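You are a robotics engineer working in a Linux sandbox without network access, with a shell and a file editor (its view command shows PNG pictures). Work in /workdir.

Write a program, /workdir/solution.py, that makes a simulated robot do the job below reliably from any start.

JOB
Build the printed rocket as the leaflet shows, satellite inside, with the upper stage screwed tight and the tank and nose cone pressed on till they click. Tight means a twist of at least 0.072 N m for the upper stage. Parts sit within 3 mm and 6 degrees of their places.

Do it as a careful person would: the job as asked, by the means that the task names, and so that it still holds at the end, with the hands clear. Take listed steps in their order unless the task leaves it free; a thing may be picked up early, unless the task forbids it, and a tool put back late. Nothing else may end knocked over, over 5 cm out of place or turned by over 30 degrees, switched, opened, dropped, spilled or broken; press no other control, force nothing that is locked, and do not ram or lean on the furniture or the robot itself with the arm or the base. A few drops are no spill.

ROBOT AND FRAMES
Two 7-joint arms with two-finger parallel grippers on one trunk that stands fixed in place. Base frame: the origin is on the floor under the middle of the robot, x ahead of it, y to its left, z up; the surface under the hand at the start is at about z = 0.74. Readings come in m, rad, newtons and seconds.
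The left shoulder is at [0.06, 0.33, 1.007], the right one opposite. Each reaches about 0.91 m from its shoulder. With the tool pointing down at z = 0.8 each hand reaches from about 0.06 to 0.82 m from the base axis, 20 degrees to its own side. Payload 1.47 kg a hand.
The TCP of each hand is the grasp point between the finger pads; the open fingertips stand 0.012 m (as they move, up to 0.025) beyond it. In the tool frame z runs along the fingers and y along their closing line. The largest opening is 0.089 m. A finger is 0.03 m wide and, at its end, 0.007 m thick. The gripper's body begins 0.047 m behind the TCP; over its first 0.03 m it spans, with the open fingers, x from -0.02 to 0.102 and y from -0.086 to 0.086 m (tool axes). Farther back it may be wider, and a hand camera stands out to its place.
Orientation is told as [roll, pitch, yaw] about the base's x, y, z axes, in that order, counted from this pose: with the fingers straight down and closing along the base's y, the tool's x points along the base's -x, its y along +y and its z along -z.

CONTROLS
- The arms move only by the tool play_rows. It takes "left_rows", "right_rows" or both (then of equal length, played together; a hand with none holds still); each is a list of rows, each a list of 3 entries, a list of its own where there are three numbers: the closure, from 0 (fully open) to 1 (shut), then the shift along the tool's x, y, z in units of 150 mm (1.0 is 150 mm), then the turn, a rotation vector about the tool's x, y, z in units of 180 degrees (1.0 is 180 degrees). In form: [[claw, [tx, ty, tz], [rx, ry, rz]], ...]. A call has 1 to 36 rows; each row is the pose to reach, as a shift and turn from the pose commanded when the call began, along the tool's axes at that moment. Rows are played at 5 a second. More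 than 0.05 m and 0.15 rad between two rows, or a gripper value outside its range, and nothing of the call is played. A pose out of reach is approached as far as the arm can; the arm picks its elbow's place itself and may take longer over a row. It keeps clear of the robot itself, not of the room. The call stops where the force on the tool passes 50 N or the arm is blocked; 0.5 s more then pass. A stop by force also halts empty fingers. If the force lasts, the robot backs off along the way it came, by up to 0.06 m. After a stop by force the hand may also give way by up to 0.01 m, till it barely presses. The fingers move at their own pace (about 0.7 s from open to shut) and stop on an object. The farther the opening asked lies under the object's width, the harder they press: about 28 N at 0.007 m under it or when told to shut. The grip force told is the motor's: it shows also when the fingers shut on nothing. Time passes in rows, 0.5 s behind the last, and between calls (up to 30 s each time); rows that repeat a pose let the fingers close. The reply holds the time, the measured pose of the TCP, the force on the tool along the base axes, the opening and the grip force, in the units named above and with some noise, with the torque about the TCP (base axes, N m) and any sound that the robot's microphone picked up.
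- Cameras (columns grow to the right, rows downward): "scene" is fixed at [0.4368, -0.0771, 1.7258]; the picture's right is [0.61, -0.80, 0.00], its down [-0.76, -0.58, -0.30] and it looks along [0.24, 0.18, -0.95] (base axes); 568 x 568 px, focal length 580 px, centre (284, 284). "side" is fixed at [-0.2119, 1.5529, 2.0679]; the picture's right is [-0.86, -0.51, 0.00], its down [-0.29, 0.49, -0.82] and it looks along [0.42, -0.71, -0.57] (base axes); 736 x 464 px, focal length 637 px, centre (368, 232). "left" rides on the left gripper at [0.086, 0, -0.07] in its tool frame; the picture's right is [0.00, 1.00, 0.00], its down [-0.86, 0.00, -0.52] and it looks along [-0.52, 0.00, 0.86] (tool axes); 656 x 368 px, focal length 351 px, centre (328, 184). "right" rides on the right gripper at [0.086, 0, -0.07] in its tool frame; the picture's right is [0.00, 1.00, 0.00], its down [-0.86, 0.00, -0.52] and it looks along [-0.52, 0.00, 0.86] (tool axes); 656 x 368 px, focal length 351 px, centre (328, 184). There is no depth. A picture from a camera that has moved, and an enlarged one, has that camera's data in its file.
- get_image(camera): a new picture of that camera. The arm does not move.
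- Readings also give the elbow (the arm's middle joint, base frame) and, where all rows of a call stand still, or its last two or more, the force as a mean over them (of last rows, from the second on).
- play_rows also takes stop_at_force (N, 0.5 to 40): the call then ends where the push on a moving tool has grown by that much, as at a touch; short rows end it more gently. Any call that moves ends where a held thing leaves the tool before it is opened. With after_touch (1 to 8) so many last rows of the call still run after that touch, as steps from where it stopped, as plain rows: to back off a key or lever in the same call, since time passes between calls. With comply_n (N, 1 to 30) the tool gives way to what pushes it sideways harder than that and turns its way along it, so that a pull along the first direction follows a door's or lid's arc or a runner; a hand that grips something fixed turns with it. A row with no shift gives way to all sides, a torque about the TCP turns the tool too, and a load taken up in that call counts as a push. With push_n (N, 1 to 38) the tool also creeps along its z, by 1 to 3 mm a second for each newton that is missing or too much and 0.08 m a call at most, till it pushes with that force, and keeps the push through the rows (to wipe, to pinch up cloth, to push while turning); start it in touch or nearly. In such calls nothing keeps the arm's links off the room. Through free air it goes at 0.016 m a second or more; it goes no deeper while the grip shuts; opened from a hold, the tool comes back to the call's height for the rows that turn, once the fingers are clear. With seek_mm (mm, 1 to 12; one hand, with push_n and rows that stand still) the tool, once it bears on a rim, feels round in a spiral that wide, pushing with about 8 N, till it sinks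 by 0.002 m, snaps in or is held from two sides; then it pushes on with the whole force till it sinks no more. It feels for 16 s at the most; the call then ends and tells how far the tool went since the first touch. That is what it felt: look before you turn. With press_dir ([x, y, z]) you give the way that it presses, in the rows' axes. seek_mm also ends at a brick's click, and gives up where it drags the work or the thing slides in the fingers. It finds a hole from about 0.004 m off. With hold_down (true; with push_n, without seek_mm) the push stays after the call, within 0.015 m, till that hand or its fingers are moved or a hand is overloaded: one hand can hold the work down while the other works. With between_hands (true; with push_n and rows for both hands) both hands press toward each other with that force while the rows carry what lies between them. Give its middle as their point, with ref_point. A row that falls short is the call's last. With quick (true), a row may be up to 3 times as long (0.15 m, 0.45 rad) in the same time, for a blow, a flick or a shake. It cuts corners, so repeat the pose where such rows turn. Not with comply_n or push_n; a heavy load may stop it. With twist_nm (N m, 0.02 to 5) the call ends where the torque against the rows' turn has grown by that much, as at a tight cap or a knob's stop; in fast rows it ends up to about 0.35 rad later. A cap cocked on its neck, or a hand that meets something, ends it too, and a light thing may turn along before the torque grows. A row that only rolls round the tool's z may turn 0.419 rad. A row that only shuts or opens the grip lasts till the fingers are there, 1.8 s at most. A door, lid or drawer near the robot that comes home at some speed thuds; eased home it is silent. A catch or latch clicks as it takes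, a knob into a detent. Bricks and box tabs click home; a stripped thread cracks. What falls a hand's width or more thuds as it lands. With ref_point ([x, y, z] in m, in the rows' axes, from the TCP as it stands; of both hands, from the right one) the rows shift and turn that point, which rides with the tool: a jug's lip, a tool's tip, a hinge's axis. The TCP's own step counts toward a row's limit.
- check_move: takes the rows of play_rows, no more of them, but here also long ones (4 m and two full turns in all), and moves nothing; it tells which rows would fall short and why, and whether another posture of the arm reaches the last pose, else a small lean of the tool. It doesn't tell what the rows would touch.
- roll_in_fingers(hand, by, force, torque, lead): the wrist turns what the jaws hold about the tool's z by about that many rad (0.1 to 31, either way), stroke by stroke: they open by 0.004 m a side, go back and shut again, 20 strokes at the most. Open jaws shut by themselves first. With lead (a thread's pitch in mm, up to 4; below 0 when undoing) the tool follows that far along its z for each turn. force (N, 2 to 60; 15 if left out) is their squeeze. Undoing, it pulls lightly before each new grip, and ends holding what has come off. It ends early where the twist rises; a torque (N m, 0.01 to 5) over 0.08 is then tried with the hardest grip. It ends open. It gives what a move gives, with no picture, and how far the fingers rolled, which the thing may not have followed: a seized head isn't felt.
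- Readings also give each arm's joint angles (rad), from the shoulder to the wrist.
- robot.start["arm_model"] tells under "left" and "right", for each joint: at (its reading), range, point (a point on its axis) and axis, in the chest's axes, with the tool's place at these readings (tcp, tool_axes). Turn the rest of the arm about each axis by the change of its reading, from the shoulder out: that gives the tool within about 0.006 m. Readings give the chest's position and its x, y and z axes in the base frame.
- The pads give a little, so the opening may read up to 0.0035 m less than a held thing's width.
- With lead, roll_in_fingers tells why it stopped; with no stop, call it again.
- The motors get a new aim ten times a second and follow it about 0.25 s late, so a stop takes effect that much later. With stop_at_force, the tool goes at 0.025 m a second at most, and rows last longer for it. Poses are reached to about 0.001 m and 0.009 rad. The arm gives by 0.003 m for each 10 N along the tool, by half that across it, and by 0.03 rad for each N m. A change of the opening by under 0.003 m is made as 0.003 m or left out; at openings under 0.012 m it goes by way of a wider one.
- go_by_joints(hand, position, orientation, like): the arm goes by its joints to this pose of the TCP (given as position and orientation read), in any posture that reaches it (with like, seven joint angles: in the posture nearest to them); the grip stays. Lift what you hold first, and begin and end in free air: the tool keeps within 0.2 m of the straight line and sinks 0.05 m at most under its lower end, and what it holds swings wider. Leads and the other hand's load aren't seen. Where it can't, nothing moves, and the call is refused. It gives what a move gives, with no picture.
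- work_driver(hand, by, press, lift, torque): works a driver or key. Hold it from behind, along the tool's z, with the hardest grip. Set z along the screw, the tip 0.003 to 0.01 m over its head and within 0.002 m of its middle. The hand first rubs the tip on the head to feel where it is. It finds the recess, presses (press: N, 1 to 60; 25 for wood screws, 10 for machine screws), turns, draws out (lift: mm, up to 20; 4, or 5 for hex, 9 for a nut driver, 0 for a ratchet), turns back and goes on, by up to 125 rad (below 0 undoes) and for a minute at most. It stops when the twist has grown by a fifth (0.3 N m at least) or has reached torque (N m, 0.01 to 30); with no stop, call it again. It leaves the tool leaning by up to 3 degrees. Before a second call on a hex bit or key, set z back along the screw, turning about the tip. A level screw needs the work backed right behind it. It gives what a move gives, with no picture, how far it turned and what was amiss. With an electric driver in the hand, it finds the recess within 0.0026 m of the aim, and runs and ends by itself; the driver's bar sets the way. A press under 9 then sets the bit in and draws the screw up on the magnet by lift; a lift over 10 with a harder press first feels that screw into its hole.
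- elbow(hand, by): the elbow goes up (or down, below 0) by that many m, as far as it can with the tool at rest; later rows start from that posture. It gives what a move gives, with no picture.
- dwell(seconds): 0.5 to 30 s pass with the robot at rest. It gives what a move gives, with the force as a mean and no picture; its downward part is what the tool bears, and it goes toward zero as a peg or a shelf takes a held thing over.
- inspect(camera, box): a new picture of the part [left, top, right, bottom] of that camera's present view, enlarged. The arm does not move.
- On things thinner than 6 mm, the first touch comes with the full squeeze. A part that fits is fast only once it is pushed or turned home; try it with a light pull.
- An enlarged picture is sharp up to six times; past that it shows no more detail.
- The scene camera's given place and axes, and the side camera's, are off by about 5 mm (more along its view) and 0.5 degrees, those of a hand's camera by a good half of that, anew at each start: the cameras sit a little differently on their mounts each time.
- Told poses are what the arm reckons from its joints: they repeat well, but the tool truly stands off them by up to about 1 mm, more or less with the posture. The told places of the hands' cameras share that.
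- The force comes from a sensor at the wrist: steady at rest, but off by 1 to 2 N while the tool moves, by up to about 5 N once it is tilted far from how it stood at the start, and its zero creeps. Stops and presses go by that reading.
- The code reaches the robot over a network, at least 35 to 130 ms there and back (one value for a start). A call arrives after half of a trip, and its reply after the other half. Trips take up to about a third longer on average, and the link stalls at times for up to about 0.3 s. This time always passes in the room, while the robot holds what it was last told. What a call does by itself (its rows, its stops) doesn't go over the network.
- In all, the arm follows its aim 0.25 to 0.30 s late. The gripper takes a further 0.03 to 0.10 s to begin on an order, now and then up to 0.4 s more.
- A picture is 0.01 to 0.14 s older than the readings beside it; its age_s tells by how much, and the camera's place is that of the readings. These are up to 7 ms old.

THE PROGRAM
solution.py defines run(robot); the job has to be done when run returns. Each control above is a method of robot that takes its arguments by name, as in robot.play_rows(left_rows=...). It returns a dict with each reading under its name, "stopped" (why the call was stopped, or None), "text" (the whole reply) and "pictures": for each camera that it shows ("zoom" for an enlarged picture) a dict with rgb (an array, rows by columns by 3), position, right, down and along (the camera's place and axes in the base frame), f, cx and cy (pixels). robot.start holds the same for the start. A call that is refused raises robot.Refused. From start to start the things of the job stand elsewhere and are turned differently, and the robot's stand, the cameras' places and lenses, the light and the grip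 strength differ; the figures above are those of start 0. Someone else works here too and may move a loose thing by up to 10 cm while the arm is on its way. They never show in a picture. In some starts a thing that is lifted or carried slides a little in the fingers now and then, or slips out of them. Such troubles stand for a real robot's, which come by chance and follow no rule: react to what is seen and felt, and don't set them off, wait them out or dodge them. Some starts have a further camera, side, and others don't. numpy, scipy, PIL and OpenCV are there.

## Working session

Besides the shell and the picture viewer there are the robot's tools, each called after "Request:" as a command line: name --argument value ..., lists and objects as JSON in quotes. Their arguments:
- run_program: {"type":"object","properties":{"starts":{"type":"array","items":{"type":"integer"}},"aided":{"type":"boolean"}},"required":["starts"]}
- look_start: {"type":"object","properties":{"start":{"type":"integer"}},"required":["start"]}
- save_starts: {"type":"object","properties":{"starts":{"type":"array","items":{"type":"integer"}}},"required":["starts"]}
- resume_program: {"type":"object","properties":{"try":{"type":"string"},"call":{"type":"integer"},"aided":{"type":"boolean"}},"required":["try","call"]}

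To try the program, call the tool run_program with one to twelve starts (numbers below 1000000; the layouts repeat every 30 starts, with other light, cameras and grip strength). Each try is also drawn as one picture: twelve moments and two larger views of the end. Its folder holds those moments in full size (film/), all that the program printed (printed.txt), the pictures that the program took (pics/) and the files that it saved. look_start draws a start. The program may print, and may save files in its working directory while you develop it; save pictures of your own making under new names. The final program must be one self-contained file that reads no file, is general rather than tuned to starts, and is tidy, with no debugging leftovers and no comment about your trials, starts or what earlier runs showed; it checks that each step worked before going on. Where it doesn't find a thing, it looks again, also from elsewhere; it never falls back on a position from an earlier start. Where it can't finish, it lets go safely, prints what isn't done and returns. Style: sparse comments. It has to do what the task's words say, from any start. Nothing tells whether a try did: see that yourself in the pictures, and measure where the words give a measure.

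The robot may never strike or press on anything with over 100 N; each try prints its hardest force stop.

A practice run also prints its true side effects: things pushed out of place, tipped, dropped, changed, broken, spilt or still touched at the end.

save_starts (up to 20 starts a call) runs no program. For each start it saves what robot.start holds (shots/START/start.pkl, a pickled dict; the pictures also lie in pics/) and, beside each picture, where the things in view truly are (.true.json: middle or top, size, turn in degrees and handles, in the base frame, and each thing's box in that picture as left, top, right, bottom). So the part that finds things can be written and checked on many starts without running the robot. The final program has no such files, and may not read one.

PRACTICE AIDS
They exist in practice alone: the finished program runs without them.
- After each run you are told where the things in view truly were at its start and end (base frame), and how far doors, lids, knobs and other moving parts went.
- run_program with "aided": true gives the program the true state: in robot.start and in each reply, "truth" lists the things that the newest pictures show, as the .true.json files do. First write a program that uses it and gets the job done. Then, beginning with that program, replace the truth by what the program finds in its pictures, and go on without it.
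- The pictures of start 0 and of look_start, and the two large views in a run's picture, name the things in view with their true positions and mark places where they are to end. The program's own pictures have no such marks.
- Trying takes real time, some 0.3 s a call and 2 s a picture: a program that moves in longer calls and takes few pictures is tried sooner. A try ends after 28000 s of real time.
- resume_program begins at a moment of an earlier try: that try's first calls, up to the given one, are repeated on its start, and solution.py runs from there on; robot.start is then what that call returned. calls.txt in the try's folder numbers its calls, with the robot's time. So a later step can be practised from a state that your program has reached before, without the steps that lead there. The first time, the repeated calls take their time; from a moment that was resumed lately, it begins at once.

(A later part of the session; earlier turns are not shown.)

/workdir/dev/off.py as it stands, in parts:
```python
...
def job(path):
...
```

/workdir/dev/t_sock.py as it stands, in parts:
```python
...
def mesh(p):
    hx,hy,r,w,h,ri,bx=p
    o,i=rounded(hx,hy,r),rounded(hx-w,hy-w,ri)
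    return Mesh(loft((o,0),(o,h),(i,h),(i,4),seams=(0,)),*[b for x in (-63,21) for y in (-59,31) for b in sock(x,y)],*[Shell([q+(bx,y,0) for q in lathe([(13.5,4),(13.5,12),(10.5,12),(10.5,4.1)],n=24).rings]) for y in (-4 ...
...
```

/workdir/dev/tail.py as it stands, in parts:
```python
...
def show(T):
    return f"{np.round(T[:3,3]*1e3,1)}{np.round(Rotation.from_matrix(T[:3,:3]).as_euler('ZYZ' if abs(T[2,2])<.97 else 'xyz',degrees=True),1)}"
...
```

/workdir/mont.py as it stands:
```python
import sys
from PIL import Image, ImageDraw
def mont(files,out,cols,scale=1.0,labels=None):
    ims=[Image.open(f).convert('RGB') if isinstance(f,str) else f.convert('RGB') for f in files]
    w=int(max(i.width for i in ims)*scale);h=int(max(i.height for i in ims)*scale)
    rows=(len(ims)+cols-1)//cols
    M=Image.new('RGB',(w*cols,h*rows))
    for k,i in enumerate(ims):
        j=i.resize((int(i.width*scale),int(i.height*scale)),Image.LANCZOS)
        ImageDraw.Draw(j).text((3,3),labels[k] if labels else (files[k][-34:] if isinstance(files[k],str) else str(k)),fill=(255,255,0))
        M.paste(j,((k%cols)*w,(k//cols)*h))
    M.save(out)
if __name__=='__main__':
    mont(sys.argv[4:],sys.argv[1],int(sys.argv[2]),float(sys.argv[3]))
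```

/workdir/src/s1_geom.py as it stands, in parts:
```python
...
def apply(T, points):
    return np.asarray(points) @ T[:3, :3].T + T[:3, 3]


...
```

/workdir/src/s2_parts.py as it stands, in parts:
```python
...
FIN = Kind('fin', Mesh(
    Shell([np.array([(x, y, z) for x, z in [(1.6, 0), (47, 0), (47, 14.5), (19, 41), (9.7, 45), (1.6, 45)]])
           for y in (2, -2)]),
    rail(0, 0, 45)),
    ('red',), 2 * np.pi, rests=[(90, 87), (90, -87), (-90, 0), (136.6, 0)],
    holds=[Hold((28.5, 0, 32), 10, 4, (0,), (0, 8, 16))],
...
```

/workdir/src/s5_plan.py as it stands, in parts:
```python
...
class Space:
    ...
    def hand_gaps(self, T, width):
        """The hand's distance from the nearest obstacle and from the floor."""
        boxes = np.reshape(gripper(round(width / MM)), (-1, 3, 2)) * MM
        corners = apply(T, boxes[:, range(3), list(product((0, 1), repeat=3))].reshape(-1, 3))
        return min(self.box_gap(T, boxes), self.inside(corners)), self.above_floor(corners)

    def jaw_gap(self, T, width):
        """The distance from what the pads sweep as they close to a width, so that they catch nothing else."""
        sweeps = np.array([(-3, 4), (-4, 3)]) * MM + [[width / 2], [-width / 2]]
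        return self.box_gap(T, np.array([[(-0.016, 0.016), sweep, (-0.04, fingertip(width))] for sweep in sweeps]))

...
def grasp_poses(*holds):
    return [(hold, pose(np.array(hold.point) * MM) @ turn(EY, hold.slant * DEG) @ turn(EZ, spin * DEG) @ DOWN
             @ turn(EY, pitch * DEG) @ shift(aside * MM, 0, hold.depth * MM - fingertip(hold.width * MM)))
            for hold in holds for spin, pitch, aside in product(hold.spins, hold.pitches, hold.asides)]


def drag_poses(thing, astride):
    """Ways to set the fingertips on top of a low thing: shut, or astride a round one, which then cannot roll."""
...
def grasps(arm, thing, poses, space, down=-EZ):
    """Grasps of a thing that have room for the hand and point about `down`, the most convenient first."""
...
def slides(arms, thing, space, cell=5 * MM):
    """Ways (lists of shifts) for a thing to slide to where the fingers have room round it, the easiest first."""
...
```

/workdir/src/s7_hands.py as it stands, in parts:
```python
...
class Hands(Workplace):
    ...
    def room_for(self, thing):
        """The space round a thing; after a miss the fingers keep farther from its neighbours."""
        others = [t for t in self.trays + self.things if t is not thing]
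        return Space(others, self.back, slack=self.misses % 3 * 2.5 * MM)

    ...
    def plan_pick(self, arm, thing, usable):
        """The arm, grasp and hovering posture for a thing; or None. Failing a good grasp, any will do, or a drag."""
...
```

```bash
cd /workdir; cat src/s6_job.py; cat dev/off.py dev/t_101.py dev/tail.py dev/xf.py sm.sh tr.sh; ls runs/041_start110 | head -50
```

```text
# ---------------------------------------------------------------- the workplace

SEARCH_ORDER = (TANK, CONE, FIN, SATELLITE, UPPER, BOOSTER, COLLAR)


def swivels(limit, step):
    return [turn(EZ, yaw * DEG) for yaw in range(-limit, limit + 1, step)]


def furnished(tray):
    """A tray with its walls and, in the left one, the sockets for fins and boosters."""
    T = upright(tray.T @ turn(EZ, np.pi * (tray.T[0, 0] < 0)))
    return Thing(TRAY, T, mesh=FIN_TRAY if T[1, 3] > 0 else SECTION_TRAY)


class Workplace:
    """Knows what is where, and moves the hands among it."""

    def __init__(self, robot):
        readings = dict(robot.start)
        self.arms = [Arm(robot, readings, name) for name in ('left', 'right')]
        self.trays, self.loose, self.hints, self.rocket, self.mounted = [], [], [], None, []
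        self.back, self.site = 0.9, np.array([0.42, 0.0, TABLE])
        self.scene_offset, self.towed, self.stale, self.misses = np.zeros(3), np.zeros(3), True, 0

    def other(self, arm):
        return self.arms[arm is self.arms[0]]

    def nearer_arm(self, point):
        return self.arms[int(point[1] < 0)]

    @property
    def things(self):
        return self.loose + [self.rocket] if self.rocket else self.loose

    def space(self, arm, without=None):
        things, other = [t for t in self.trays + self.things if t is not without], self.other(arm)
        load = [apply(other.held.T, other.load.mesh.points)] if other.load and without is None else []
        return Space(things, self.back, [apply(other.T, gripper_points(round(other.width / MM))), *load])

    def around(self, thing):
        """The things that may hide a thing from a camera."""
        near = self.things + [arm.held for arm in self.arms if arm.load]
        return [(t.mesh, t.T) for t in near if 1e-6 < norm(t.middle - thing.middle) < 0.25]

    def floor(self, point):
        return float(floor_level(self.trays + self.things, point))

    # ------------------------------------------------------------ moving about

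    def travel(self, arm, goal):
        path = route(arm, goal, self.space(arm))
        if path is None and arm.T[2, 3] < 1.0:
            arm.rise(0.1, stop_at_force=9)
            path = route(arm, goal, self.space(arm))
        if path is None:
            raise Setback('found no clear way')
        for q in path:
            if np.abs(q - arm.joints).max() < 0.3 and abs(q[2] - arm.joints[2]) < 0.1:
                reply = arm.glide(arm.chain.forward(q)[0])
            else:
                reply = arm.swing_to(q)
            if reply['stopped']:
                raise Setback(f'stopped on the way: {reply["stopped"]}')

    def park(self, arm):
        if not arm.parked:
            side = arm.chain.side
            self.travel(arm, next(arm.chain.postures(shift(0.33, 0.45 * side, 1.03) @ turn(EZ, -1.2 * side) @ DOWN)))
            arm.parked = True

    def park_both(self):
        for arm in self.arms:
            self.park(arm)

    def view_from_above(self, point, distance, avoid, pitches):
        """Brings an empty hand's camera over a point, from a side other than those to avoid; returns the arm."""
        arm = self.nearer_arm(point)
        arm = self.other(arm) if arm.load else arm
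        self.park(self.other(arm))
        space = self.space(arm)
        for farther in (0, 0.04, 0.08, 0.12):
            options = []
            for yaw, pitch in product(range(0, 360, 30), pitches):
                T = turn(EZ, yaw * DEG) @ DOWN @ turn(EY, pitch * DEG)
                camera = T @ arm.mount
                T[:3, 3] = point - (distance + farther) * camera[:3, 2] - camera[:3, 3]
                q = next(arm.chain.postures(T), None)
                if q is not None and all(apart(T, U)[1] > 1.0 for U in avoid):
                    hidden = any(t.mesh.hides(inv(T @ arm.mount) @ t.T, EZ[None] * (distance + farther))[0]
                                 for t in self.things if t is self.rocket)
                    options.append((np.abs(q - arm.joints).max() + 3 * abs(q[2]) - pitch / 16 + 9 * hidden, q))
            for _, q in sorted(options, key=lambda option: option[0]):
                if space.gap(arm, q, arm.width) > 0.03:
                    self.travel(arm, q)
                    return arm
        return None

    def views_of(self, point, distance, sides=2, pitches=(16, 0)):
        """Pictures of a point from several sides, each taken when it is asked for."""
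        tried = []
        while len(tried) < sides and (arm := self.view_from_above(point, distance, tried, pitches)):
            tried.append(arm.T)
            yield arm.look()

    # ------------------------------------------------------------ finding things

    def scene(self, whole=None, point=None, radius=0.0):
        """The scene camera's picture, or a part of the whole one, enlarged."""
        if whole is None:
            picture = self.arms[0].call('get_image', camera='scene')['pictures']['scene']
        else:
            box = whole.window(point, radius)
            picture = self.arms[0].call('inspect', camera='scene', box=box)['pictures']['zoom']
        return View({**picture, 'position': picture['position'] + self.scene_offset})

    def missing(self):
        placed = [kind for kind, _ in self.mounted] + [t.kind for t in self.loose] + [arm.load for arm in self.arms]
        return {kind: KIT[kind] - placed.count(kind) for kind in SEARCH_ORDER if KIT[kind] > placed.count(kind)}

    def gather(self, view, point, radius):
        """Adds the missing parts that a picture shows around a point."""
        area = point[0] - radius, min(point[0] + radius, self.back + 0.01), point[1] - radius, point[1] + radius
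        self.loose += detect(view, self.missing(), area, self.floor, self.things, self.hints)

    def survey(self):
        """Finds everything anew in the scene camera, with the arms out of its way."""
        self.park_both()
        whole, area = self.scene(), (0.25, 0.9, -0.55, 0.55)
        self.trays = [furnished(tray) for tray in detect(whole, {TRAY: 2}, area)] or self.trays
        if self.rocket is None:
            self.rocket = next(iter(detect(whole, {STAND: 1}, area)), None)
        if self.trays and not self.mounted:
            xs = np.concatenate([apply(t.T, t.mesh.vertices)[:, 0] for t in self.trays])
            self.back = max(xs.max(), self.rocket.T[0, 3] + 0.065 if self.rocket else 0)
            self.site[0] = np.clip(xs.min() - 0.115, 0.39, 0.47)
        self.loose, self.hints, self.stale = [], [], False
        tiles = [self.site + (x, y, 0) for x, y in product((-0.02, 0.24), (0, 0.24, -0.24, 0.46, -0.46))]
        for point in [tray.middle for tray in self.trays] + tiles:
            if self.missing() and whole.shows(whole.project(point), -50):
                self.gather(self.scene(whole, point, 0.18), point, 0.14)

    def on_rocket(self, thing):
        return norm((thing.middle - self.rocket.middle)[:2]) < 0.075

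    def look_for(self, kind, T, doubtful=()):
        """Looks for a part lying any way near a pose, to take the place of doubtful sightings."""
        if doubtful or kind in self.missing():
            part, known = Thing(kind, T), self.loose
            self.loose = [t for t in known if t not in doubtful]
            self.loose = self.loose + [part] if self.see_all_round(part) else known

    def search(self, kind):
        """Looks for the missing parts of a kind: with the scene camera, then with the hands' from several sides.

        From afar, a part that has fallen on top of the rocket seems to lie on the stand's foot.
        """
        if self.stale:
            self.survey()
        top = self.rocket.T @ pose(EZ * self.rocket.mesh.vertices[:, 2].max() - kind.mesh.middle)
        self.look_for(kind, top, [t for t in self.loose if t.kind is kind and self.on_rocket(t)])
        places = sorted((t.middle for t in self.trays), key=lambda p: -p[1] if kind in (FIN, BOOSTER) else p[1])
        for place in places + [self.site + (x, y, 0) for x, y in product((-0.06, 0.2), (0, 0.24, -0.24, 0.48, -0.48))]:
            views = self.views_of(place, 0.3)
            while kind in self.missing() and (view := next(views, None)):
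                self.gather(view, place, 0.16)
        hints = [t for _, t in sorted(self.hints, key=lambda hint: -hint[0]) if t.kind is kind]
        spots = [t.T for i, t in enumerate(hints) if all(norm(t.middle - u.middle) > 0.03 for u in hints[:i])]
        for T in spots[:4] + [self.rocket.T @ quarter for quarter in seats((0, 90, 180, 270), 48, 12)]:
            self.look_for(kind, T)

    def refind(self, view, thing, reach, level=0.7, turns=(np.eye(4),)):
        """Brings a resting thing's pose up to date if a picture shows it near the known one."""
        others, floor = self.around(thing), TABLE if thing.kind is STAND else self.floor(thing.middle)
        righting = swing(thing.T[:3, 2], EZ) if thing.tilt < 4 * DEG else np.eye(4)
        poses = [turned_about(thing.middle, R @ righting, thing.T) for R in turns]
        if abs(apply(thing.T, thing.mesh.vertices)[:, 2].min() - floor) < 8 * MM:
            poses = [set_on(np.r_[thing.middle[:2], floor], thing.mesh, T) for T in poses]
        for _, T in match(view, thing.mesh, poses, reach, view.stain(thing.kind), others)[:2]:
            seen = settle(view, thing.kind, T, others, level, thing.mesh)
            if seen.quality > 0.5:
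                thing.T, thing.quality = seen.T, seen.quality
                return True
        return False

    def see_all_round(self, thing):
        """Measures a part from three sides, however it has fallen; tells whether it is there."""
        views = list(self.views_of(thing.middle, 0.21, 3, (0,)))
        mounted = [Thing(kind, self.rocket.T @ seat) for kind, seat in self.mounted]
        neighbours = mounted + [t for t in self.loose if t is not thing]

        def possible(T):
            points, middle = apply(T, thing.mesh.points), apply(T, thing.mesh.middle)
            buried = self.rocket.mesh.encloses(apply(inv(self.rocket.T), points), 2 * MM)
            return ((buried | (points[:, 2] < TABLE - 2 * MM)).mean() < 0.1
                    and all(norm(middle - t.middle) > 14 * MM for t in mounted if t.kind is thing.kind))

        T, quality = pose_from_all_sides(views, thing, neighbours, self.around(thing), possible) if views else (None, 0)
        if quality > 0.45:
            thing.T, thing.quality, thing.examined = T, quality, True
            self.look_round(views[-1], thing)
        return quality > 0.45

    def examine(self, thing):
        if not self.see_all_round(thing):
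            self.lose(thing)
            raise Setback(f'the {thing.kind.name} is no longer where it was')

    def look_round(self, view, thing):
        """Brings what stands near a thing up to date."""
        for near in self.loose:
            if (near is not thing and not near.examined and norm(near.middle - thing.middle) < 0.1
                    and view.share_seen(near) > 0.8):
                self.refind(view, near, 12 * MM)
        self.follow_trays(view, thing)

    def follow_trays(self, view, thing, shifts=()):
        """Refits the trays in view; the one under a thing may have slid along with it by one of some shifts."""
        for tray in self.trays:
            if view.share_seen(tray) > 0.25:
                others, under = self.around(tray), floor_level([tray], thing.middle) > TABLE
                poses = [fit(view, tray.mesh, step @ tray.T, (4, 4, 0.01, 0.01, 0.01, 0.7), others=others, reach=7 * MM)
                         for step in [np.eye(4), *(shifts if under else ())]]
                T = max(poses, key=lambda T: evidence(view, tray.mesh, T, others, 0.5 * MM))
                self.towed += (T - tray.T)[:3, 3] * bool(under and shifts)
                tray.T = T

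    def lose(self, thing):
        self.loose = [t for t in self.loose if t is not thing]
        self.rocket = None if thing is self.rocket else self.rocket
"""restore a saved job state offline"""
from lib import *
import base64, lib
def job(path):
    st = pickle.load(open(path,'rb'))
    class R: pass
    robot=R()
    pics = {n: dict(position=np.zeros(3), right=EX, down=EY, along=EZ, f=f, cx=c[0] + .5, cy=c[1] + .5, rgb=np.zeros((*sz[::-1], 3))) for n, (f, c, sz) in zip(('left', 'right'), st['lens'])}
    robot.start = {**st['readings'], 'pictures': pics}
    j = Job(robot)
    j.trays = [furnished(Thing(TRAY, T)) for T in st['trays']]; j.loose = [Thing(KINDS[k], T) for k, T in st['loose']]
    j.mounted = [(KINDS[k], T) for k, T in st['mounted']]; j.back, j.scene_offset = st['back'], st['off']
    if st['rocket'] is not None:
        j.rocket = Thing(STAND, st['rocket'])
        for k, T in j.mounted: j.rocket.mesh = j.rocket.mesh.joined(k.mesh, T)
    for a, d in zip(j.arms, st['arms']):
        vars(a).update(d); a.load = a.load and KINDS[a.load]
    return j
from off import *
import time
run='038_start101'
j=job(sorted(glob.glob(f'/workdir/runs/{run}/s[0-9]*.pkl'))[-1])
v=load(run,120)
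j.trays=[furnished(t) for t in v.things if t.kind is TRAY]; j.loose=[t for t in v.things if t.kind not in (TRAY,STAND)]
print([show(t.T) for t in j.trays])
fin=[t for t in j.loose if t.kind is FIN][0]; print(show(fin.T))
sp=j.room_for(fin)
ways=list(islice(slides(j.arms,fin,sp),12))
for w in ways: print([tuple(np.round(s[:2,3]*1e3).astype(int).tolist()) for s in w])
plan=j.plan_pick(j.arms[0],fin,lambda *a:False); print(plan and plan[1])
# ---- debug tail
import pickle, time, functools, os
from PIL import Image
np.set_printoptions(precision=2, suppress=True, linewidth=220)
_D = dict(n=0, t=0.0, v=0, view=None, job=None)
def show(T):
    return f"{np.round(T[:3,3]*1e3,1)}{np.round(Rotation.from_matrix(T[:3,:3]).as_euler('ZYZ' if abs(T[2,2])<.97 else 'xyz',degrees=True),1)}"
def log(*a): print(f"[{_D['n']} {_D['t']:.0f}s]", *a, file=open('log.txt', 'a'))
def trace(*a): print(f"[{_D['n']}]", *a, file=open('trace.txt', 'a'))
def overlay(view, items, others=()):
    im = np.ascontiguousarray((255*np.clip((view.rgb-4)/255*1.2,0,1)**.7).astype('uint8'))
    for it in items:
        mesh, T = it[:2]
        pts, n, _ = view.outline(mesh, T, 35, others)
        if not len(pts): continue
        px = view.project(apply(T, pts)); slack = max(.7, .25*MM*view.scale(apply(T, mesh.middle)))
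        off, clear = view.edges(px, n, slack)
        for p, o, c in zip(px, off, clear):
            cv2.circle(im, tuple(np.round(p*16).astype(int)), 7, (0,255,0) if abs(o)<slack and c>.2 else (255,0,255), -1, cv2.LINE_AA, 4)
        if len(it) > 2: cv2.putText(im, it[2], tuple(px.mean(0).astype(int)), 0, .4, (0,255,255))
    return im
def note(view, items, others=()):
    if not hasattr(view, 'items'): view.items = []
    view.items += items
    Image.fromarray(overlay(view, view.items, others)).save(f'o{view.id:03d}.png')
_call = Arm.call
def call(self, control, **k):
    r = _call(self, control, **k)
    _D['n'] += 1
    _D['t'] = r.get('time', _D['t'])
    extra = [l for l in r['text'].split('\n') if l.strip() and not l.startswith(('time', 'left_', 'right_', 'chest')) and 'joints allow' not in l]
    if control not in ('get_image', 'inspect'):
        o = {a: b for a, b in k.items() if 'rows' not in a and a not in ('position', 'orientation', 'like', 'hand')}
        extra = [e for e in extra if e != r['stopped']]
        line = f"    {_D['n']} {_D['t']:.1f} {self.name[0]} {control[:4]} {o or ''} {show(self.T @ DOWN)} w{self.width*1e3:.1f} F{self.reading('ft_force')} q{self.joints} {(r['stopped'] or '')[:90]} {extra or ''}"
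        open('trace.txt', 'a').write(line + '\n')
        if (extra and not any('first touch' in e for e in extra)) or (r['stopped'] and 'as much as was asked' not in r['stopped'] and 'sank and bears' not in r['stopped']): log('   ', control, (r['stopped'] or '')[:150], str(extra)[:300])
    return r
Arm.call = call
_vinit = View.__init__
def vinit(self, picture, *a, **k):
    _vinit(self, picture, *a, **k)
    self.id = _D['n']; _D['view'] = self
    j = _D['job']
    if j: pickle.dump(dict(picture=dict(picture), args=a[:1], arms=[(x.T, x.width, x.load and x.load.name, x.grasp) for x in j.arms], things=[(t.kind.name, t.T) for t in j.trays + j.things], mounted=[(k.name, T) for k, T in j.mounted]), open(f'v{self.id:03d}.pkl', 'wb'))
View.__init__ = vinit
_jinit = Job.__init__
def jinit(self, robot):
    _jinit(self, robot); _D['job'] = self
Job.__init__ = jinit
_identify, _detect = identify, detect
def identify(view, kind, *a):
    r = _identify(view, kind, *a); _D.setdefault('sc', []).append(f'{kind.name[:3]}{r[0]:.2f}'); return r
def detect(view, *a):
    t = time.process_time(); _D['sc'] = []; r = _detect(view, *a)
    log('detect', f'{time.process_time()-t:.1f}s', *[f'{x.kind.name[:3]}{x.quality:.2f}' for x in r]); open('trace.txt', 'a').write(' '.join(_D['sc']) + '\n')
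    for x in r: open('trace.txt', 'a').write(f'      {x.kind.name} {x.quality:.2f} {np.round(x.middle*1e3,1)} {show(x.T)}\n')
    note(view, [(x.mesh, x.T, x.kind.name[:3]) for x in r]); return r
_refind = Job.refind
def refind(self, view, thing, *a, **k):
    m, T = thing.middle, thing.T
    r = _refind(self, view, thing, *a, **k)
    trace('refind', thing.kind.name, r and f'{thing.quality:.2f} moved {(thing.middle-m)*1e3} {apart(T,thing.T)[1]/DEG:.1f} {show(thing.T)}')
    if not r: log('refind failed', thing.kind.name)
    note(view, [(thing.mesh, thing.T)], self.around(thing)); return r
Job.refind = refind
_ml = Job.measure_load
def measure_load(self, arm, view, *a, **k):
    G = arm.grasp; r = _ml(self, arm, view, *a, **k); d = to_twist(inv(arm.grasp) @ G)
    trace('load', arm.load.name, f'{r:.2f}', 'slid', (apply(inv(arm.grasp), arm.load.mesh.middle) - apply(inv(G), arm.load.mesh.middle))*1e3, d[3:]/DEG)
    note(view, [(arm.held.mesh, arm.held.T)], self.around(arm.held)); return r
Job.measure_load = measure_load
_me = mount_error
def mount_error(*a):
    r = _me(*a); t = to_twist(r); log('mount', t[:3]*1e3, t[3:]/DEG, *[show(v.T @ r @ inv(v.T) @ T) for v, T in zip(*a)]); return r

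KINDS = {k.name: k for k in [STAND, TRAY, *KIT]}
def save(j, **more):
    st = dict(n=_D['n'], t=_D['t'], trays=[t.T for t in j.trays], loose=[(t.kind.name, t.T) for t in j.loose], rocket=j.rocket and j.rocket.T,
              mounted=[(k.name, T) for k, T in j.mounted], back=j.back, off=j.scene_offset, more=more, extra={k: getattr(j, k) for k in ('site', 'stale', 'seat', 'fastened', 'rocket_moved')}, readings={k: v for k, v in j.arms[0].readings.items() if k not in ('pictures', 'truth')},
              arms=[{k: (v.name if k == 'load' and v else v) for k, v in vars(a).items() if k not in ('robot', 'readings', 'chain', 'lens')} for a in j.arms],
              lens=[(a.lens.f, a.lens.centre, a.lens.size) for a in j.arms])
    pickle.dump(st, open(f"s{_D['n']:03d}.pkl", 'wb'))
def restore(robot):
    import base64
    st = pickle.loads(base64.b64decode(STATE))
    pics = {n: dict(position=np.zeros(3), right=EX, down=EY, along=EZ, f=f, cx=c[0] + .5, cy=c[1] + .5, rgb=np.zeros((*sz[::-1], 3))) for n, (f, c, sz) in zip(('left', 'right'), st['lens'])}
    robot.start = {**st['readings'], 'pictures': pics}
    j = Job(robot); _D['n'], _D['t'] = st['n'], st['t']
    j.trays = [furnished(Thing(TRAY, T)) for T in st['trays']]; j.loose = [Thing(KINDS[k], T) for k, T in st['loose']]
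    j.mounted = [(KINDS[k], T) for k, T in st['mounted']]; j.back, j.scene_offset = st['back'], st['off']
    if st['rocket'] is not None:
        j.rocket = Thing(STAND, st['rocket'])
        for k, T in j.mounted: j.rocket.mesh = j.rocket.mesh.joined(k.mesh, T)
    for a, d in zip(j.arms, st['arms']):
        vars(a).update(d); a.load = a.load and KINDS[a.load]
    vars(j).update(st.get('extra', {}))
    return j, st['more']
_mr = Job.measure_rocket
def measure_rocket(self, view):
    T = self.rocket.T
    try: _mr(self, view)
    finally:
        o = self.around(self.rocket)
        trace('rocket', f'{agreement(view, self.rocket.mesh, self.rocket.T, o).mean():.2f}', 'moved', show(inv(T) @ self.rocket.T))
        note(view, [(self.rocket.mesh, self.rocket.T)], o + [(self.rocket.mesh, self.rocket.T)])
Job.measure_rocket = measure_rocket
_sos = Job.see_on_seat
def see_on_seat(self, view, part, step):
    r = _sos(self, view, part, step)
    e = inv(self.rocket.T @ self.seat) @ part.T
    log('seat', part.kind.name, r, f'{part.quality:.2f}', (apply(e, part.mesh.middle) - part.mesh.middle) * 1e3, f'{angle_between(e[:3,2],EZ)/DEG:.1f}')
    note(view, [(part.mesh, part.T)], self.around(part) + [(self.rocket.mesh, self.rocket.T), (part.mesh, part.T)]); return r
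Job.see_on_seat = see_on_seat
_fd = Job.feel_down
def feel_down(self, arm, step, force):
    trace('before', show(inv(self.rocket.T @ self.seat) @ arm.held.T))
    r = _fd(self, arm, step, force)
    trace('felt', r, show(inv(self.rocket.T @ self.seat) @ arm.held.T), 'F', arm.reading('ft_force'))
    _D.setdefault('h', []).append(round(self.height(arm), 1)); return r
Job.feel_down = feel_down
_mount = Job.mount
def mount(self, step):
    save(self); _D['h'] = []
    _mount(self, step)
    log('MOUNTED', step.kind.name, *_D['h'])
Job.mount = mount
_po = Job.pass_over
def pass_over(self, giver, usable):
    save(self); r = _po(self, giver, usable); log('passed', r.load.name, show(r.grasp)); return r
Job.pass_over = pass_over
_grip = Job.grip
def grip(self, arm, thing, grasp):
    trace('grip', thing.kind.name, show(thing.T), 'G', show(grasp.G), f'{grasp.opening*1e3:.0f}')
    if self.other(arm).load and _D['view']: note(_D['view'], [(thing.mesh, thing.T)])
    _grip(self, arm, thing, grasp)
Job.grip = grip
_sinit = Setback.__init__
def sinit(self, *a): _sinit(self, *a); log('!!', str(a[0])[:200])
Setback.__init__ = sinit

_cs = Job.correct_scene
def correct_scene(self, e): log('scene error', e*1e3); _cs(self, e)
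Job.correct_scene = correct_scene
_ins = Job.insert
def insert(self, arm, step):
    _ins(self, arm, step); _D['h'].append(f'-> {self.height(arm):.1f}')
Job.insert = insert
_pfas = pose_from_all_sides
def pose_from_all_sides(views, thing, neighbours, others, possible):
    T, q = _pfas(views, thing, neighbours, others, possible)
    log('EXAMINE', thing.kind.name, f'{q:.2f}', [v.id for v in views], np.round(apply(T, thing.mesh.middle) * 1e3, 1), show(T))
    for v in views: note(v, [(thing.mesh, T)], others)
    return T, q
_drag = Job.drag
def drag(self, arm, thing, grasp):
    save(self); T = thing.T; m = thing.mesh.middle
    _drag(self, arm, thing, grasp)
    log('DRAG', thing.kind.name, 'towed', self.towed * 1e3, f'tilt {angle_between((T @ grasp.G)[:3, 2], -EZ)/DEG:.0f} got', (thing.middle - apply(T, m)) * 1e3, f'{apart(T, thing.T)[1]/DEG:.0f}')
Job.drag = drag
# stress: lets go of some parts on the way to the rocket
_carry = Job.carry
def carry(self, arm, places, hover):
    if 'rng' not in _D:
        _D['rng'] = np.random.default_rng(int(abs(arm.robot.start['left_position'][0]) * 1e4) + SEED)
        _D['drop'] = list(_D['rng'].choice(DROPS, NDROP, replace=False))
        log('will drop', _D['drop'])
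    rng = _D['rng']
    if arm.load.name in _D['drop'] and norm(arm.T[:2, 3] - self.rocket.T[:2, 3]) > 0.1 and arm.T[2, 2] < -0.85 and _D.get('last') != len(self.mounted):
        _D['drop'].remove(arm.load.name); _D['last'] = len(self.mounted)
        self.park(self.other(arm))
        options = list(self.reachable_places(arm, arm.grasp, arm.grip_width, places, hover, self.space(arm)))
        _, place, q = min(options, key=lambda option: option[0])
        path = [arm.joints] + route(arm, q, self.space(arm))
        k = int(np.argmax([norm(b - a) for a, b in zip(path, path[1:])]))
        for p in path[1:k + 1]: arm.swing_to(p)
        f = rng.choice([0.02, rng.uniform(0.02, 0.3), rng.uniform(0.02, 0.3), rng.uniform(0.3, 0.85)])
        arm.swing_to(path[k] * (1 - f) + path[k + 1] * f)
        log('DROP', arm.load.name, f'{f:.2f}', show(arm.held.T))
        d = arm.T[:3, :3].T @ np.r_[rng.normal(0, 0.008, 2), 0.003] / 0.15
        arm.claw = 1 - (arm.width + 0.012) / OPEN; arm.load = None
        arm.call('play_rows', **{f'{arm.name}_rows': [[arm.claw, list(d * i), [0, 0, 0]] for i in (1, 2, 3)]}); arm.aim = arm.T
        raise Setback('dropped on purpose')
    return _carry(self, arm, places, hover)
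Job.carry = carry
SEED, NDROP, DROPS = 5, 3, ['fin', 'fin', 'fin']
STEPS = STEPS[:4]
TRIES = 8
#!/bin/bash
# sm.sh RUNPREFIX : compact summary of runs
for d in /workdir/runs/$1*; do echo "== $(basename $d): $(grep -c snap $d/log.txt) snaps, $(grep -o 'fingers rolled: [0-9.]*' $d/log.txt | tr '\n' ' ')"
grep MOUNTED $d/log.txt | sed 's/.*MOUNTED //; s/^\(...\)[a-z ]*/\1 /; s/ -> / >/' | tr '\n' '|'; echo
grep -E '!!|refind failed|left the tool|stopped in|DRAG|EXAMINE' $d/log.txt | grep -v -e snap -e purpose | cut -c1-130; done
#!/bin/bash
# tr.sh RUN FROM TO : compact trace between call numbers
awk -v a=$2 -v b=$3 '{n=$1; gsub(/[][]/,"",n); if (n ~ /^[0-9]+$/) {c=n+0} if (c>=a && c<=b && n ~ /^[0-9]+$/) print}' /workdir/runs/$1/trace.txt | sed "s/ q\[[^]]*\]//; s/'stop_at_force'/saf/; s/  */ /g; s/stopped in row/STOP/; s/(left hand): //; s/(right hand): //; s/the force on the tool changed.*//" | cut -c1-${4:-190}
calls.txt
film
film.png
log.txt
o003.png
o004.png
o005.png
o007.png
o010.png
o020.png
o022.png
o024.png
o027.png
o029.png
o031.png
o034.png
o037.png
o046.png
o047.png
o048.png
o051.png
o058.png
o063.png
o066.png
o070.png
o079.png
o080.png
o081.png
o082.png
o083.png
o084.png
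o085.png
o086.png
o087.png
o088.png
o089.png
o090.png
o092.png
o094.png
o096.png
o099.png
o102.png
o108.png
o113.png
o116.png
o120.png
o125.png
o129.png
o130.png
o131.png
```

```bash
cd /workdir; ls runs/041_start110/s*.pkl runs/041_start119/s*.pkl | tr '\n' ' '; grep -E '!!|DRAG|EXAMINE|DROP|MOUNTED' runs/041_start110/log.txt | cut -c1-170; cat dev/lib.py
```

```text
runs/041_start110/s034.pkl runs/041_start110/s044.pkl runs/041_start110/s066.pkl runs/041_start110/s077.pkl runs/041_start110/s116.pkl runs/041_start110/s124.pkl runs/041_start110/s127.pkl runs/041_start110/s164.pkl runs/041_start110/s168.pkl runs/041_start110/s196.pkl runs/041_start110/s202.pkl runs/041_start110/s208.pkl runs/041_start110/s214.pkl runs/041_start110/s220.pkl runs/041_start119/s034.pkl runs/041_start119/s043.pkl runs/041_start119/s058.pkl runs/041_start119/s075.pkl runs/041_start119/s087.pkl runs/041_start119/s099.pkl runs/041_start119/s108.pkl runs/041_start119/s127.pkl runs/041_start119/s130.pkl runs/041_start119/s142.pkl runs/041_start119/s151.pkl runs/041_start119/s160.pkl runs/041_start119/s169.pkl runs/041_start119/s178.pkl runs/041_start119/s184.pkl runs/041_start119/s193.pkl runs/041_start119/s205.pkl runs/041_start119/s217.pkl runs/041_start119/s226.pkl runs/041_start119/s234.pkl runs/041_start119/s238.pkl runs/041_start119/s245.pkl [43 89s] DROP fin 0.18 [545.2 194.9 834.4][  0.   -0.  -89.6]
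[44 90s] !! dropped on purpose
[66 142s] MOUNTED fin 0.1 -> 0.1
[76 158s] DROP fin 0.07 [570.  315.7 815.2][  -0.1   -0.1 -108. ]
[77 159s] !! dropped on purpose
[96 196s] EXAMINE fin 0.22 [92, 94, 96] [412.4 -10.2 799.9] [418.7  21.4 804.2][-104.9   51.4    4.8]
[116 250s] MOUNTED fin 0.3 -> 0.3
[127 266s] !! the fin slipped out of the fingers
[146 296s] EXAMINE fin 0.26 [142, 144, 146] [393.9 -28.4 810.9] [414.2 -52.4 819.3][101.9  67.9  39.3]
[158 321s] EXAMINE fin 0.65 [154, 156, 158] [528.5 219.2 752.4] [548.5 194.2 747. ][ 83.1  89.1 102.4]
[167 342s] DROP fin 0.16 [528.3 188.1 784.4][83.3 88.8 99.1]
[168 343s] !! dropped on purpose
[187 375s] EXAMINE fin 0.24 [183, 185, 187] [393.  -29.3 808.8] [413.6 -52.5 818.7][103.4  70.5  38.6]
[196 397s] EXAMINE fin 0.86 [192, 194, 196] [565.1 325.4 756. ] [588.9 346.1 748. ][176.4  89.6 109.6]
[196 397s] !! found no way to take the fin
[202 409s] EXAMINE fin 0.82 [198, 200, 202] [565.3 325.3 756. ] [589. 346. 748.][176.5  89.7 109.7]
[202 409s] !! found no way to take the fin
[208 424s] EXAMINE fin 0.69 [204, 206, 208] [518.9 193.8 753. ] [541.1 170.5 748.3][ 88.2  91.2 102.8]
[208 424s] !! found no way to take the fin
[214 438s] EXAMINE fin 0.69 [210, 212, 214] [518.9 194.  753.2] [540.9 170.6 748.2][ 88.   91.2 103.5]
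[214 438s] !! found no way to take the fin
[220 450s] EXAMINE fin 0.83 [216, 218, 220] [565.  325.6 755.3] [588.8 346.3 747.3][176.4  89.7 109.6]
[220 450s] !! found no way to take the fin
[226 461s] EXAMINE fin 0.81 [222, 224, 226] [565.1 325.5 755.6] [589.  346.2 747.7][176.4  90.  109.5]
[226 461s] !! found no way to take the fin
import glob,sys,os,pickle
sys.path.insert(0,'/workdir')
for _f in sorted(glob.glob('/workdir/src/s*.py')):
    if os.path.basename(_f)[1]<=os.environ.get('UPTO','9'): exec(compile(open(_f).read(),_f,'exec'))
from mont import mont
from PIL import Image
np.set_printoptions(precision=3,suppress=True,linewidth=200)
def overlay(view,items,up=1,others=(),crop=None):
    im=np.ascontiguousarray((255*np.clip((view.rgb-4)/255*1.2,0,1)**.7).astype('uint8'))
    im=cv2.resize(im,None,fx=up,fy=up,interpolation=cv2.INTER_CUBIC)
    for it in items:
        mesh,T=it[:2]
        pts,n,_=view.outline(mesh,T,45,others)
        if not len(pts): continue
        px=view.project(apply(T,pts)); slack=max(.7,.25*MM*view.scale(apply(T,mesh.middle)))
        off,clear=view.edges(px,n,slack)
        for p,o,c in zip(px,off,clear):
            cv2.circle(im,tuple(np.round(((p+.5)*up-.5)*16).astype(int)),9,(0,255,0) if abs(o)<slack and c>.2 else (255,0,255),-1,cv2.LINE_AA,4)
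        if len(it)>2: cv2.putText(im,it[2],tuple((px.mean(0)*up).astype(int)),0,.4,(0,255,255))
    return Image.fromarray(im)
def rectify(v,T,ax,a,b,res=.1):
    A,B=np.meshgrid(np.arange(*a,res),np.arange(*b,res)); P=np.zeros(A.shape+(3,)); P[...,ax[0]]=A*MM; P[...,ax[1]]=B*MM
    im=cv2.remap(v.rgb,v.project(apply(T,P)).astype(np.float32),None,cv2.INTER_CUBIC); im=np.ascontiguousarray((255*np.clip(im/255.,0,1)**.6).astype('uint8'))
    for x in range(int(a[0]),int(a[1]),5):
        u=int((x-a[0])/res); cv2.line(im,(u,0),(u,1000),(0,120,255),1); cv2.putText(im,str(x),(u,12),0,.35,(255,255,255))
    for x in range(int(b[0]),int(b[1]),5):
        u=int((x-b[0])/res); cv2.line(im,(0,u),(1000,u),(0,120,255),1); cv2.putText(im,str(x),(0,u),0,.35,(255,255,255))
    return Image.fromarray(im)
def show(T):
    return f"{np.round(T[:3,3]*1e3,2)} {np.round(Rotation.from_matrix(T[:3,:3]).as_euler('ZYZ' if T[2,2]<.99 else 'xyz',degrees=True),2)}"
KINDS={k.name:k for k in [STAND,TRAY,*KIT]} if 'KIT' in globals() else {}
def load(run,n):
    import glob as _g
    d=pickle.load(open(_g.glob(f'/workdir/runs/{run}/v{n:03d}.pkl')[0],'rb'))
    v=View(d['picture'],*d['args'])
    arm=min(d['arms'],key=lambda a:norm(a[0][:3,3]-v.T[:3,3]))
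    if norm(arm[0][:3,3]-v.T[:3,3])<.2: v.blockers=[(finger_mesh(round(arm[1]/MM)),arm[0])]
    v.arm=arm; v.things=[Thing(KINDS[k],T) for k,T in d['things']]
    return v
```

```bash
cd /workdir/dev; cat > t_110.py <<'E'
from off import *
import time
run='041_start110'
j=job(f'/workdir/runs/{run}/s220.pkl')
print([show(t.T) for t in j.trays])
for fin in [t for t in j.loose if t.kind is FIN]:
    print(show(fin.T), fin.middle)
    sp=j.room_for(fin)
    corners = apply(fin.T, fin.mesh.vertices); print('z',corners[:,2].min(),corners[:,2].max())
    t=time.time(); ways=list(islice(slides(j.arms,fin,sp),12)); print(time.time()-t)
    for w in ways: print([tuple(np.round(s[:2,3]*1e3).astype(int).tolist()) for s in w])
    for arm in j.arms:
        print(len(grasps(arm,fin,grasp_poses(*FIN.holds,*FIN.passes),sp)), len(grasps(arm,fin,list(drag_poses(fin,False)),sp)))
    plan=j.plan_pick(j.arms[0],fin,lambda *a:False); print(plan and plan[1])
E
python3 t_110.py; cd ..; rm -f v/a.png; python3 mont.py v/a.png 2 1 runs/041_start110/o224.png runs/041_start110/o212.png
```

```text
['[623.34 276.04 740.  ] [0.   0.   0.09]', '[ 625.59 -166.55  740.  ] [ 0.    0.   -0.91]']
[540.94 170.55 748.21] [ 87.96  91.24 103.46] [0.519 0.194 0.753]
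z 0.7433489831223389 0.761095559487811
0.016567707061767578
0 118
0 118
None
[588.83 346.27 747.34] [176.38  89.73 109.6 ] [0.565 0.326 0.755]
z 0.7435849460353562 0.765060161948528
1.1655337810516357
[(5, 0), (10, 5), (15, 10), (20, 15), (25, 20), (30, 25), (35, 25)]
[(5, 0), (10, 5), (15, 10), (20, 15), (25, 20), (30, 25), (35, 25), (40, 25), (45, 25)]
[(5, 0), (10, 5), (15, 10), (20, 15), (25, 20), (30, 25), (35, 20), (40, 15), (45, 15)]
[(5, 0), (10, 5), (15, 10), (20, 15), (25, 20), (30, 25), (35, 25), (40, 25), (45, 25), (50, 25), (55, 25)]
[(5, 0), (10, 5), (15, 10), (20, 15), (25, 20), (30, 25), (35, 20), (40, 15), (45, 10), (45, 5)]
[(5, -5), (10, -5), (15, -5), (20, -5), (25, -5), (30, -5), (35, -5), (40, -5), (45, -10), (50, -10)]
[(5, -5), (10, -10), (15, -15), (20, -20), (25, -25), (30, -30), (35, -35), (40, -40), (45, -45), (45, -50), (45, -55)]
[(5, -5), (10, -10), (15, -15), (20, -20), (25, -25), (30, -30), (35, -35), (40, -40), (45, -45), (45, -50), (40, -50)]
[(0, -5), (5, -10), (10, -15), (15, -20), (10, -25), (15, -30), (20, -35), (25, -40), (30, -45), (35, -50), (35, -55)]
[(5, -5), (10, -10), (15, -15), (20, -20), (15, -25), (10, -30), (5, -35), (10, -40), (15, -45), (20, -50), (25, -55)]
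[(0, -5), (0, -10), (-5, -15), (-10, -20), (-15, -25), (-15, -30), (-15, -35), (-15, -40), (-15, -45), (-10, -50), (-5, -55)]
0 0
0 0
None
```

View /workdir/v/a.png

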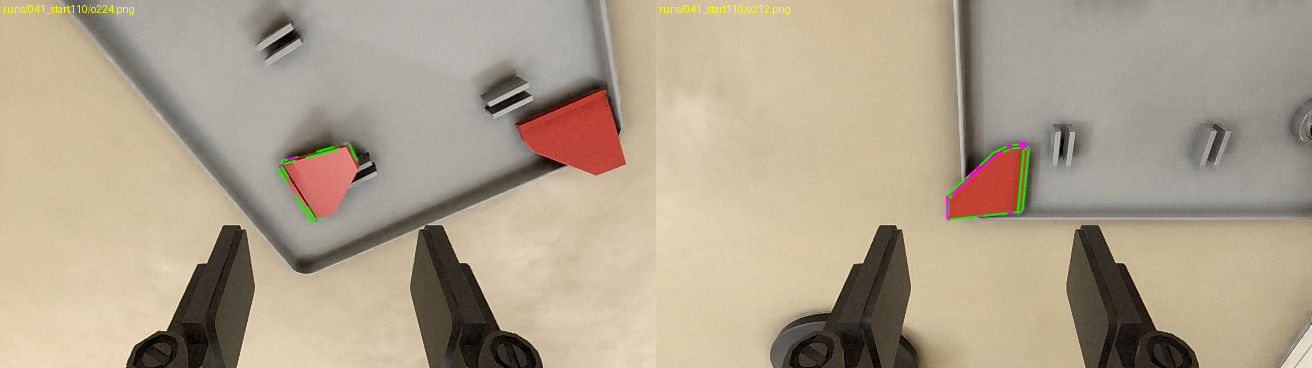

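```bash
cd /workdir/dev; cat > t_110.py <<'E'
from off import *
import time
run='041_start110'
j=job(f'/workdir/runs/{run}/s220.pkl')
for t in j.loose: print(t.kind.name, t.middle)
fin=[t for t in j.loose if t.kind is FIN][1]
sp=j.room_for(fin)
P=list(drag_poses(fin,False)); print(len(P))
for hold,G in P[:10]:
    T=fin.T@G; print(show(T), sp.jaw_gap(T,0), sp.hand_gaps(T,0.007))
E
python3 t_110.py; cd ..; sed -n 1,193p src/s4_arm.py | sed -n 1,60p
```

```text
nose cone [0.558 0.32  0.762]
fin [0.519 0.194 0.753]
booster [0.702 0.232 0.785]
booster [0.702 0.322 0.785]
tank [ 0.668 -0.139  0.769]
satellite [ 0.542 -0.164  0.756]
upper stage [ 0.599 -0.134  0.765]
collar [ 0.691 -0.214  0.748]
fin [0.565 0.326 0.755]
60
[565.02 325.59 789.32] [176.38 180.     0.  ] 0.0 (np.float64(0.0), np.float64(0.020594492772666007))
[558.73 325.99 792.35] [176.38 163.     0.  ] 0.0 (np.float64(0.0), np.float64(0.02003009689150037))
[571.3  325.19 792.35] [ -3.62 163.   180.  ] 0.0 (np.float64(0.0), np.float64(0.02003009689150037))
[566.97 325.47 793.  ] [176.38 146.     0.  ] 0.0 (np.float64(0.0), np.float64(0.01955571889841623))
[563.06 325.72 793.  ] [ -3.62 146.   180.  ] 0.0 (np.float64(0.0), np.float64(0.01955571889841623))
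[565.02 325.59 789.32] [-153.62  180.      0.  ] 0.0 (np.float64(0.0), np.float64(0.020594492772666007))
[559.38 322.8  792.35] [-153.62  163.      0.  ] 0.0 (np.float64(0.0), np.float64(0.02003009689150037))
[570.66 328.39 792.35] [  26.38  163.   -180.  ] 0.0 (np.float64(0.0), np.float64(0.02003009689150037))
[566.77 326.46 793.  ] [-153.62  146.      0.  ] 0.0 (np.float64(0.0), np.float64(0.01955571889841623))
[563.26 324.72 793.  ] [  26.38  146.   -180.  ] 0.0 (np.float64(0.0), np.float64(0.01955571889841623))
# ---------------------------------------------------------------- arms

DOWN = pose(axes=np.diag([-1.0, 1.0, -1.0]))
OPEN = 0.0888


class Setback(Exception):
    """A step did not work out; the robot is fit to go on."""


def fingertip(width):
    """How far the fingertips stand beyond the TCP; they swing forward as they close."""
    return np.sqrt(0.055 ** 2 - (width / 2 - 0.009) ** 2) - 0.030


@lru_cache(None)
def gripper(width_mm):
    """Boxes (x0, x1, y0, y1, z0, z1 in mm) around the hand, those of the fingers first."""
    half, tip = width_mm / 2, fingertip(width_mm * MM) / MM
    finger = [(16, half, half + 7, tip - 40, tip), (9, half, half + 14, tip - 42, tip - 9),
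              (14, half, half + 19, -55, tip - 40), (7, half, half + 32, -75, tip - 49),
              (7, half, 54 + 0.39 * width_mm, -75, tip - 60)]
    return [(-x, x, *sorted((s * y0, s * y1)), z0, z1) for x, y0, y1, z0, z1 in finger for s in (1, -1)] + [
        (-28, 28, -53, 53, -100, -47), (-39, 39, -53, 53, -200, -85),
        (30, 114, -13, 13, -130, -67), (-59, -30, -18, 18, -121, -83)]


@lru_cache(None)
def finger_mesh(width_mm):
    return Mesh(*[block(*box) for box in gripper(width_mm)[:6]])


@lru_cache(None)
def gripper_points(width_mm):
    grids = [product(*[np.linspace(a, b, int((b - a) / 9) + 2) for a, b in np.reshape(box, (3, 2))])
             for box in gripper(width_mm)]
    return np.array([point for grid in grids for point in grid]) * MM


class Chain:
    """One arm's kinematics, from the model that the robot tells."""

    def __init__(self, model, chest):
        self.at, self.limits = np.array(model['at']), np.array(model['range'])
        self.points = apply(chest, model['point'])
        self.axes = np.array([unit(a) for a in model['axis']]) @ chest[:3, :3].T
        self.tool = chest @ frame(model['tcp'], model['tool_axes'])
        self.shoulder = self.points[0]
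        self.side = np.sign(self.shoulder[1])

    def forward(self, q):
        """The tool's pose, and each joint's place and axis."""
        R, t = np.eye(3), np.zeros(3)
        points, axes = np.empty((7, 3)), np.empty((7, 3))
        for i, step in enumerate(rot(self.axes * (q - self.at)[:, None])):
            points[i], axes[i] = R @ self.points[i] + t, R @ self.axes[i]
            R = R @ step
            t = points[i] - R @ self.points[i]
        return pose(t, R) @ self.tool, points, axes
<sys>:0: UserWarning: Gimbal lock detected. Setting third angle to zero since it is not possible to uniquely determine all angles.
```

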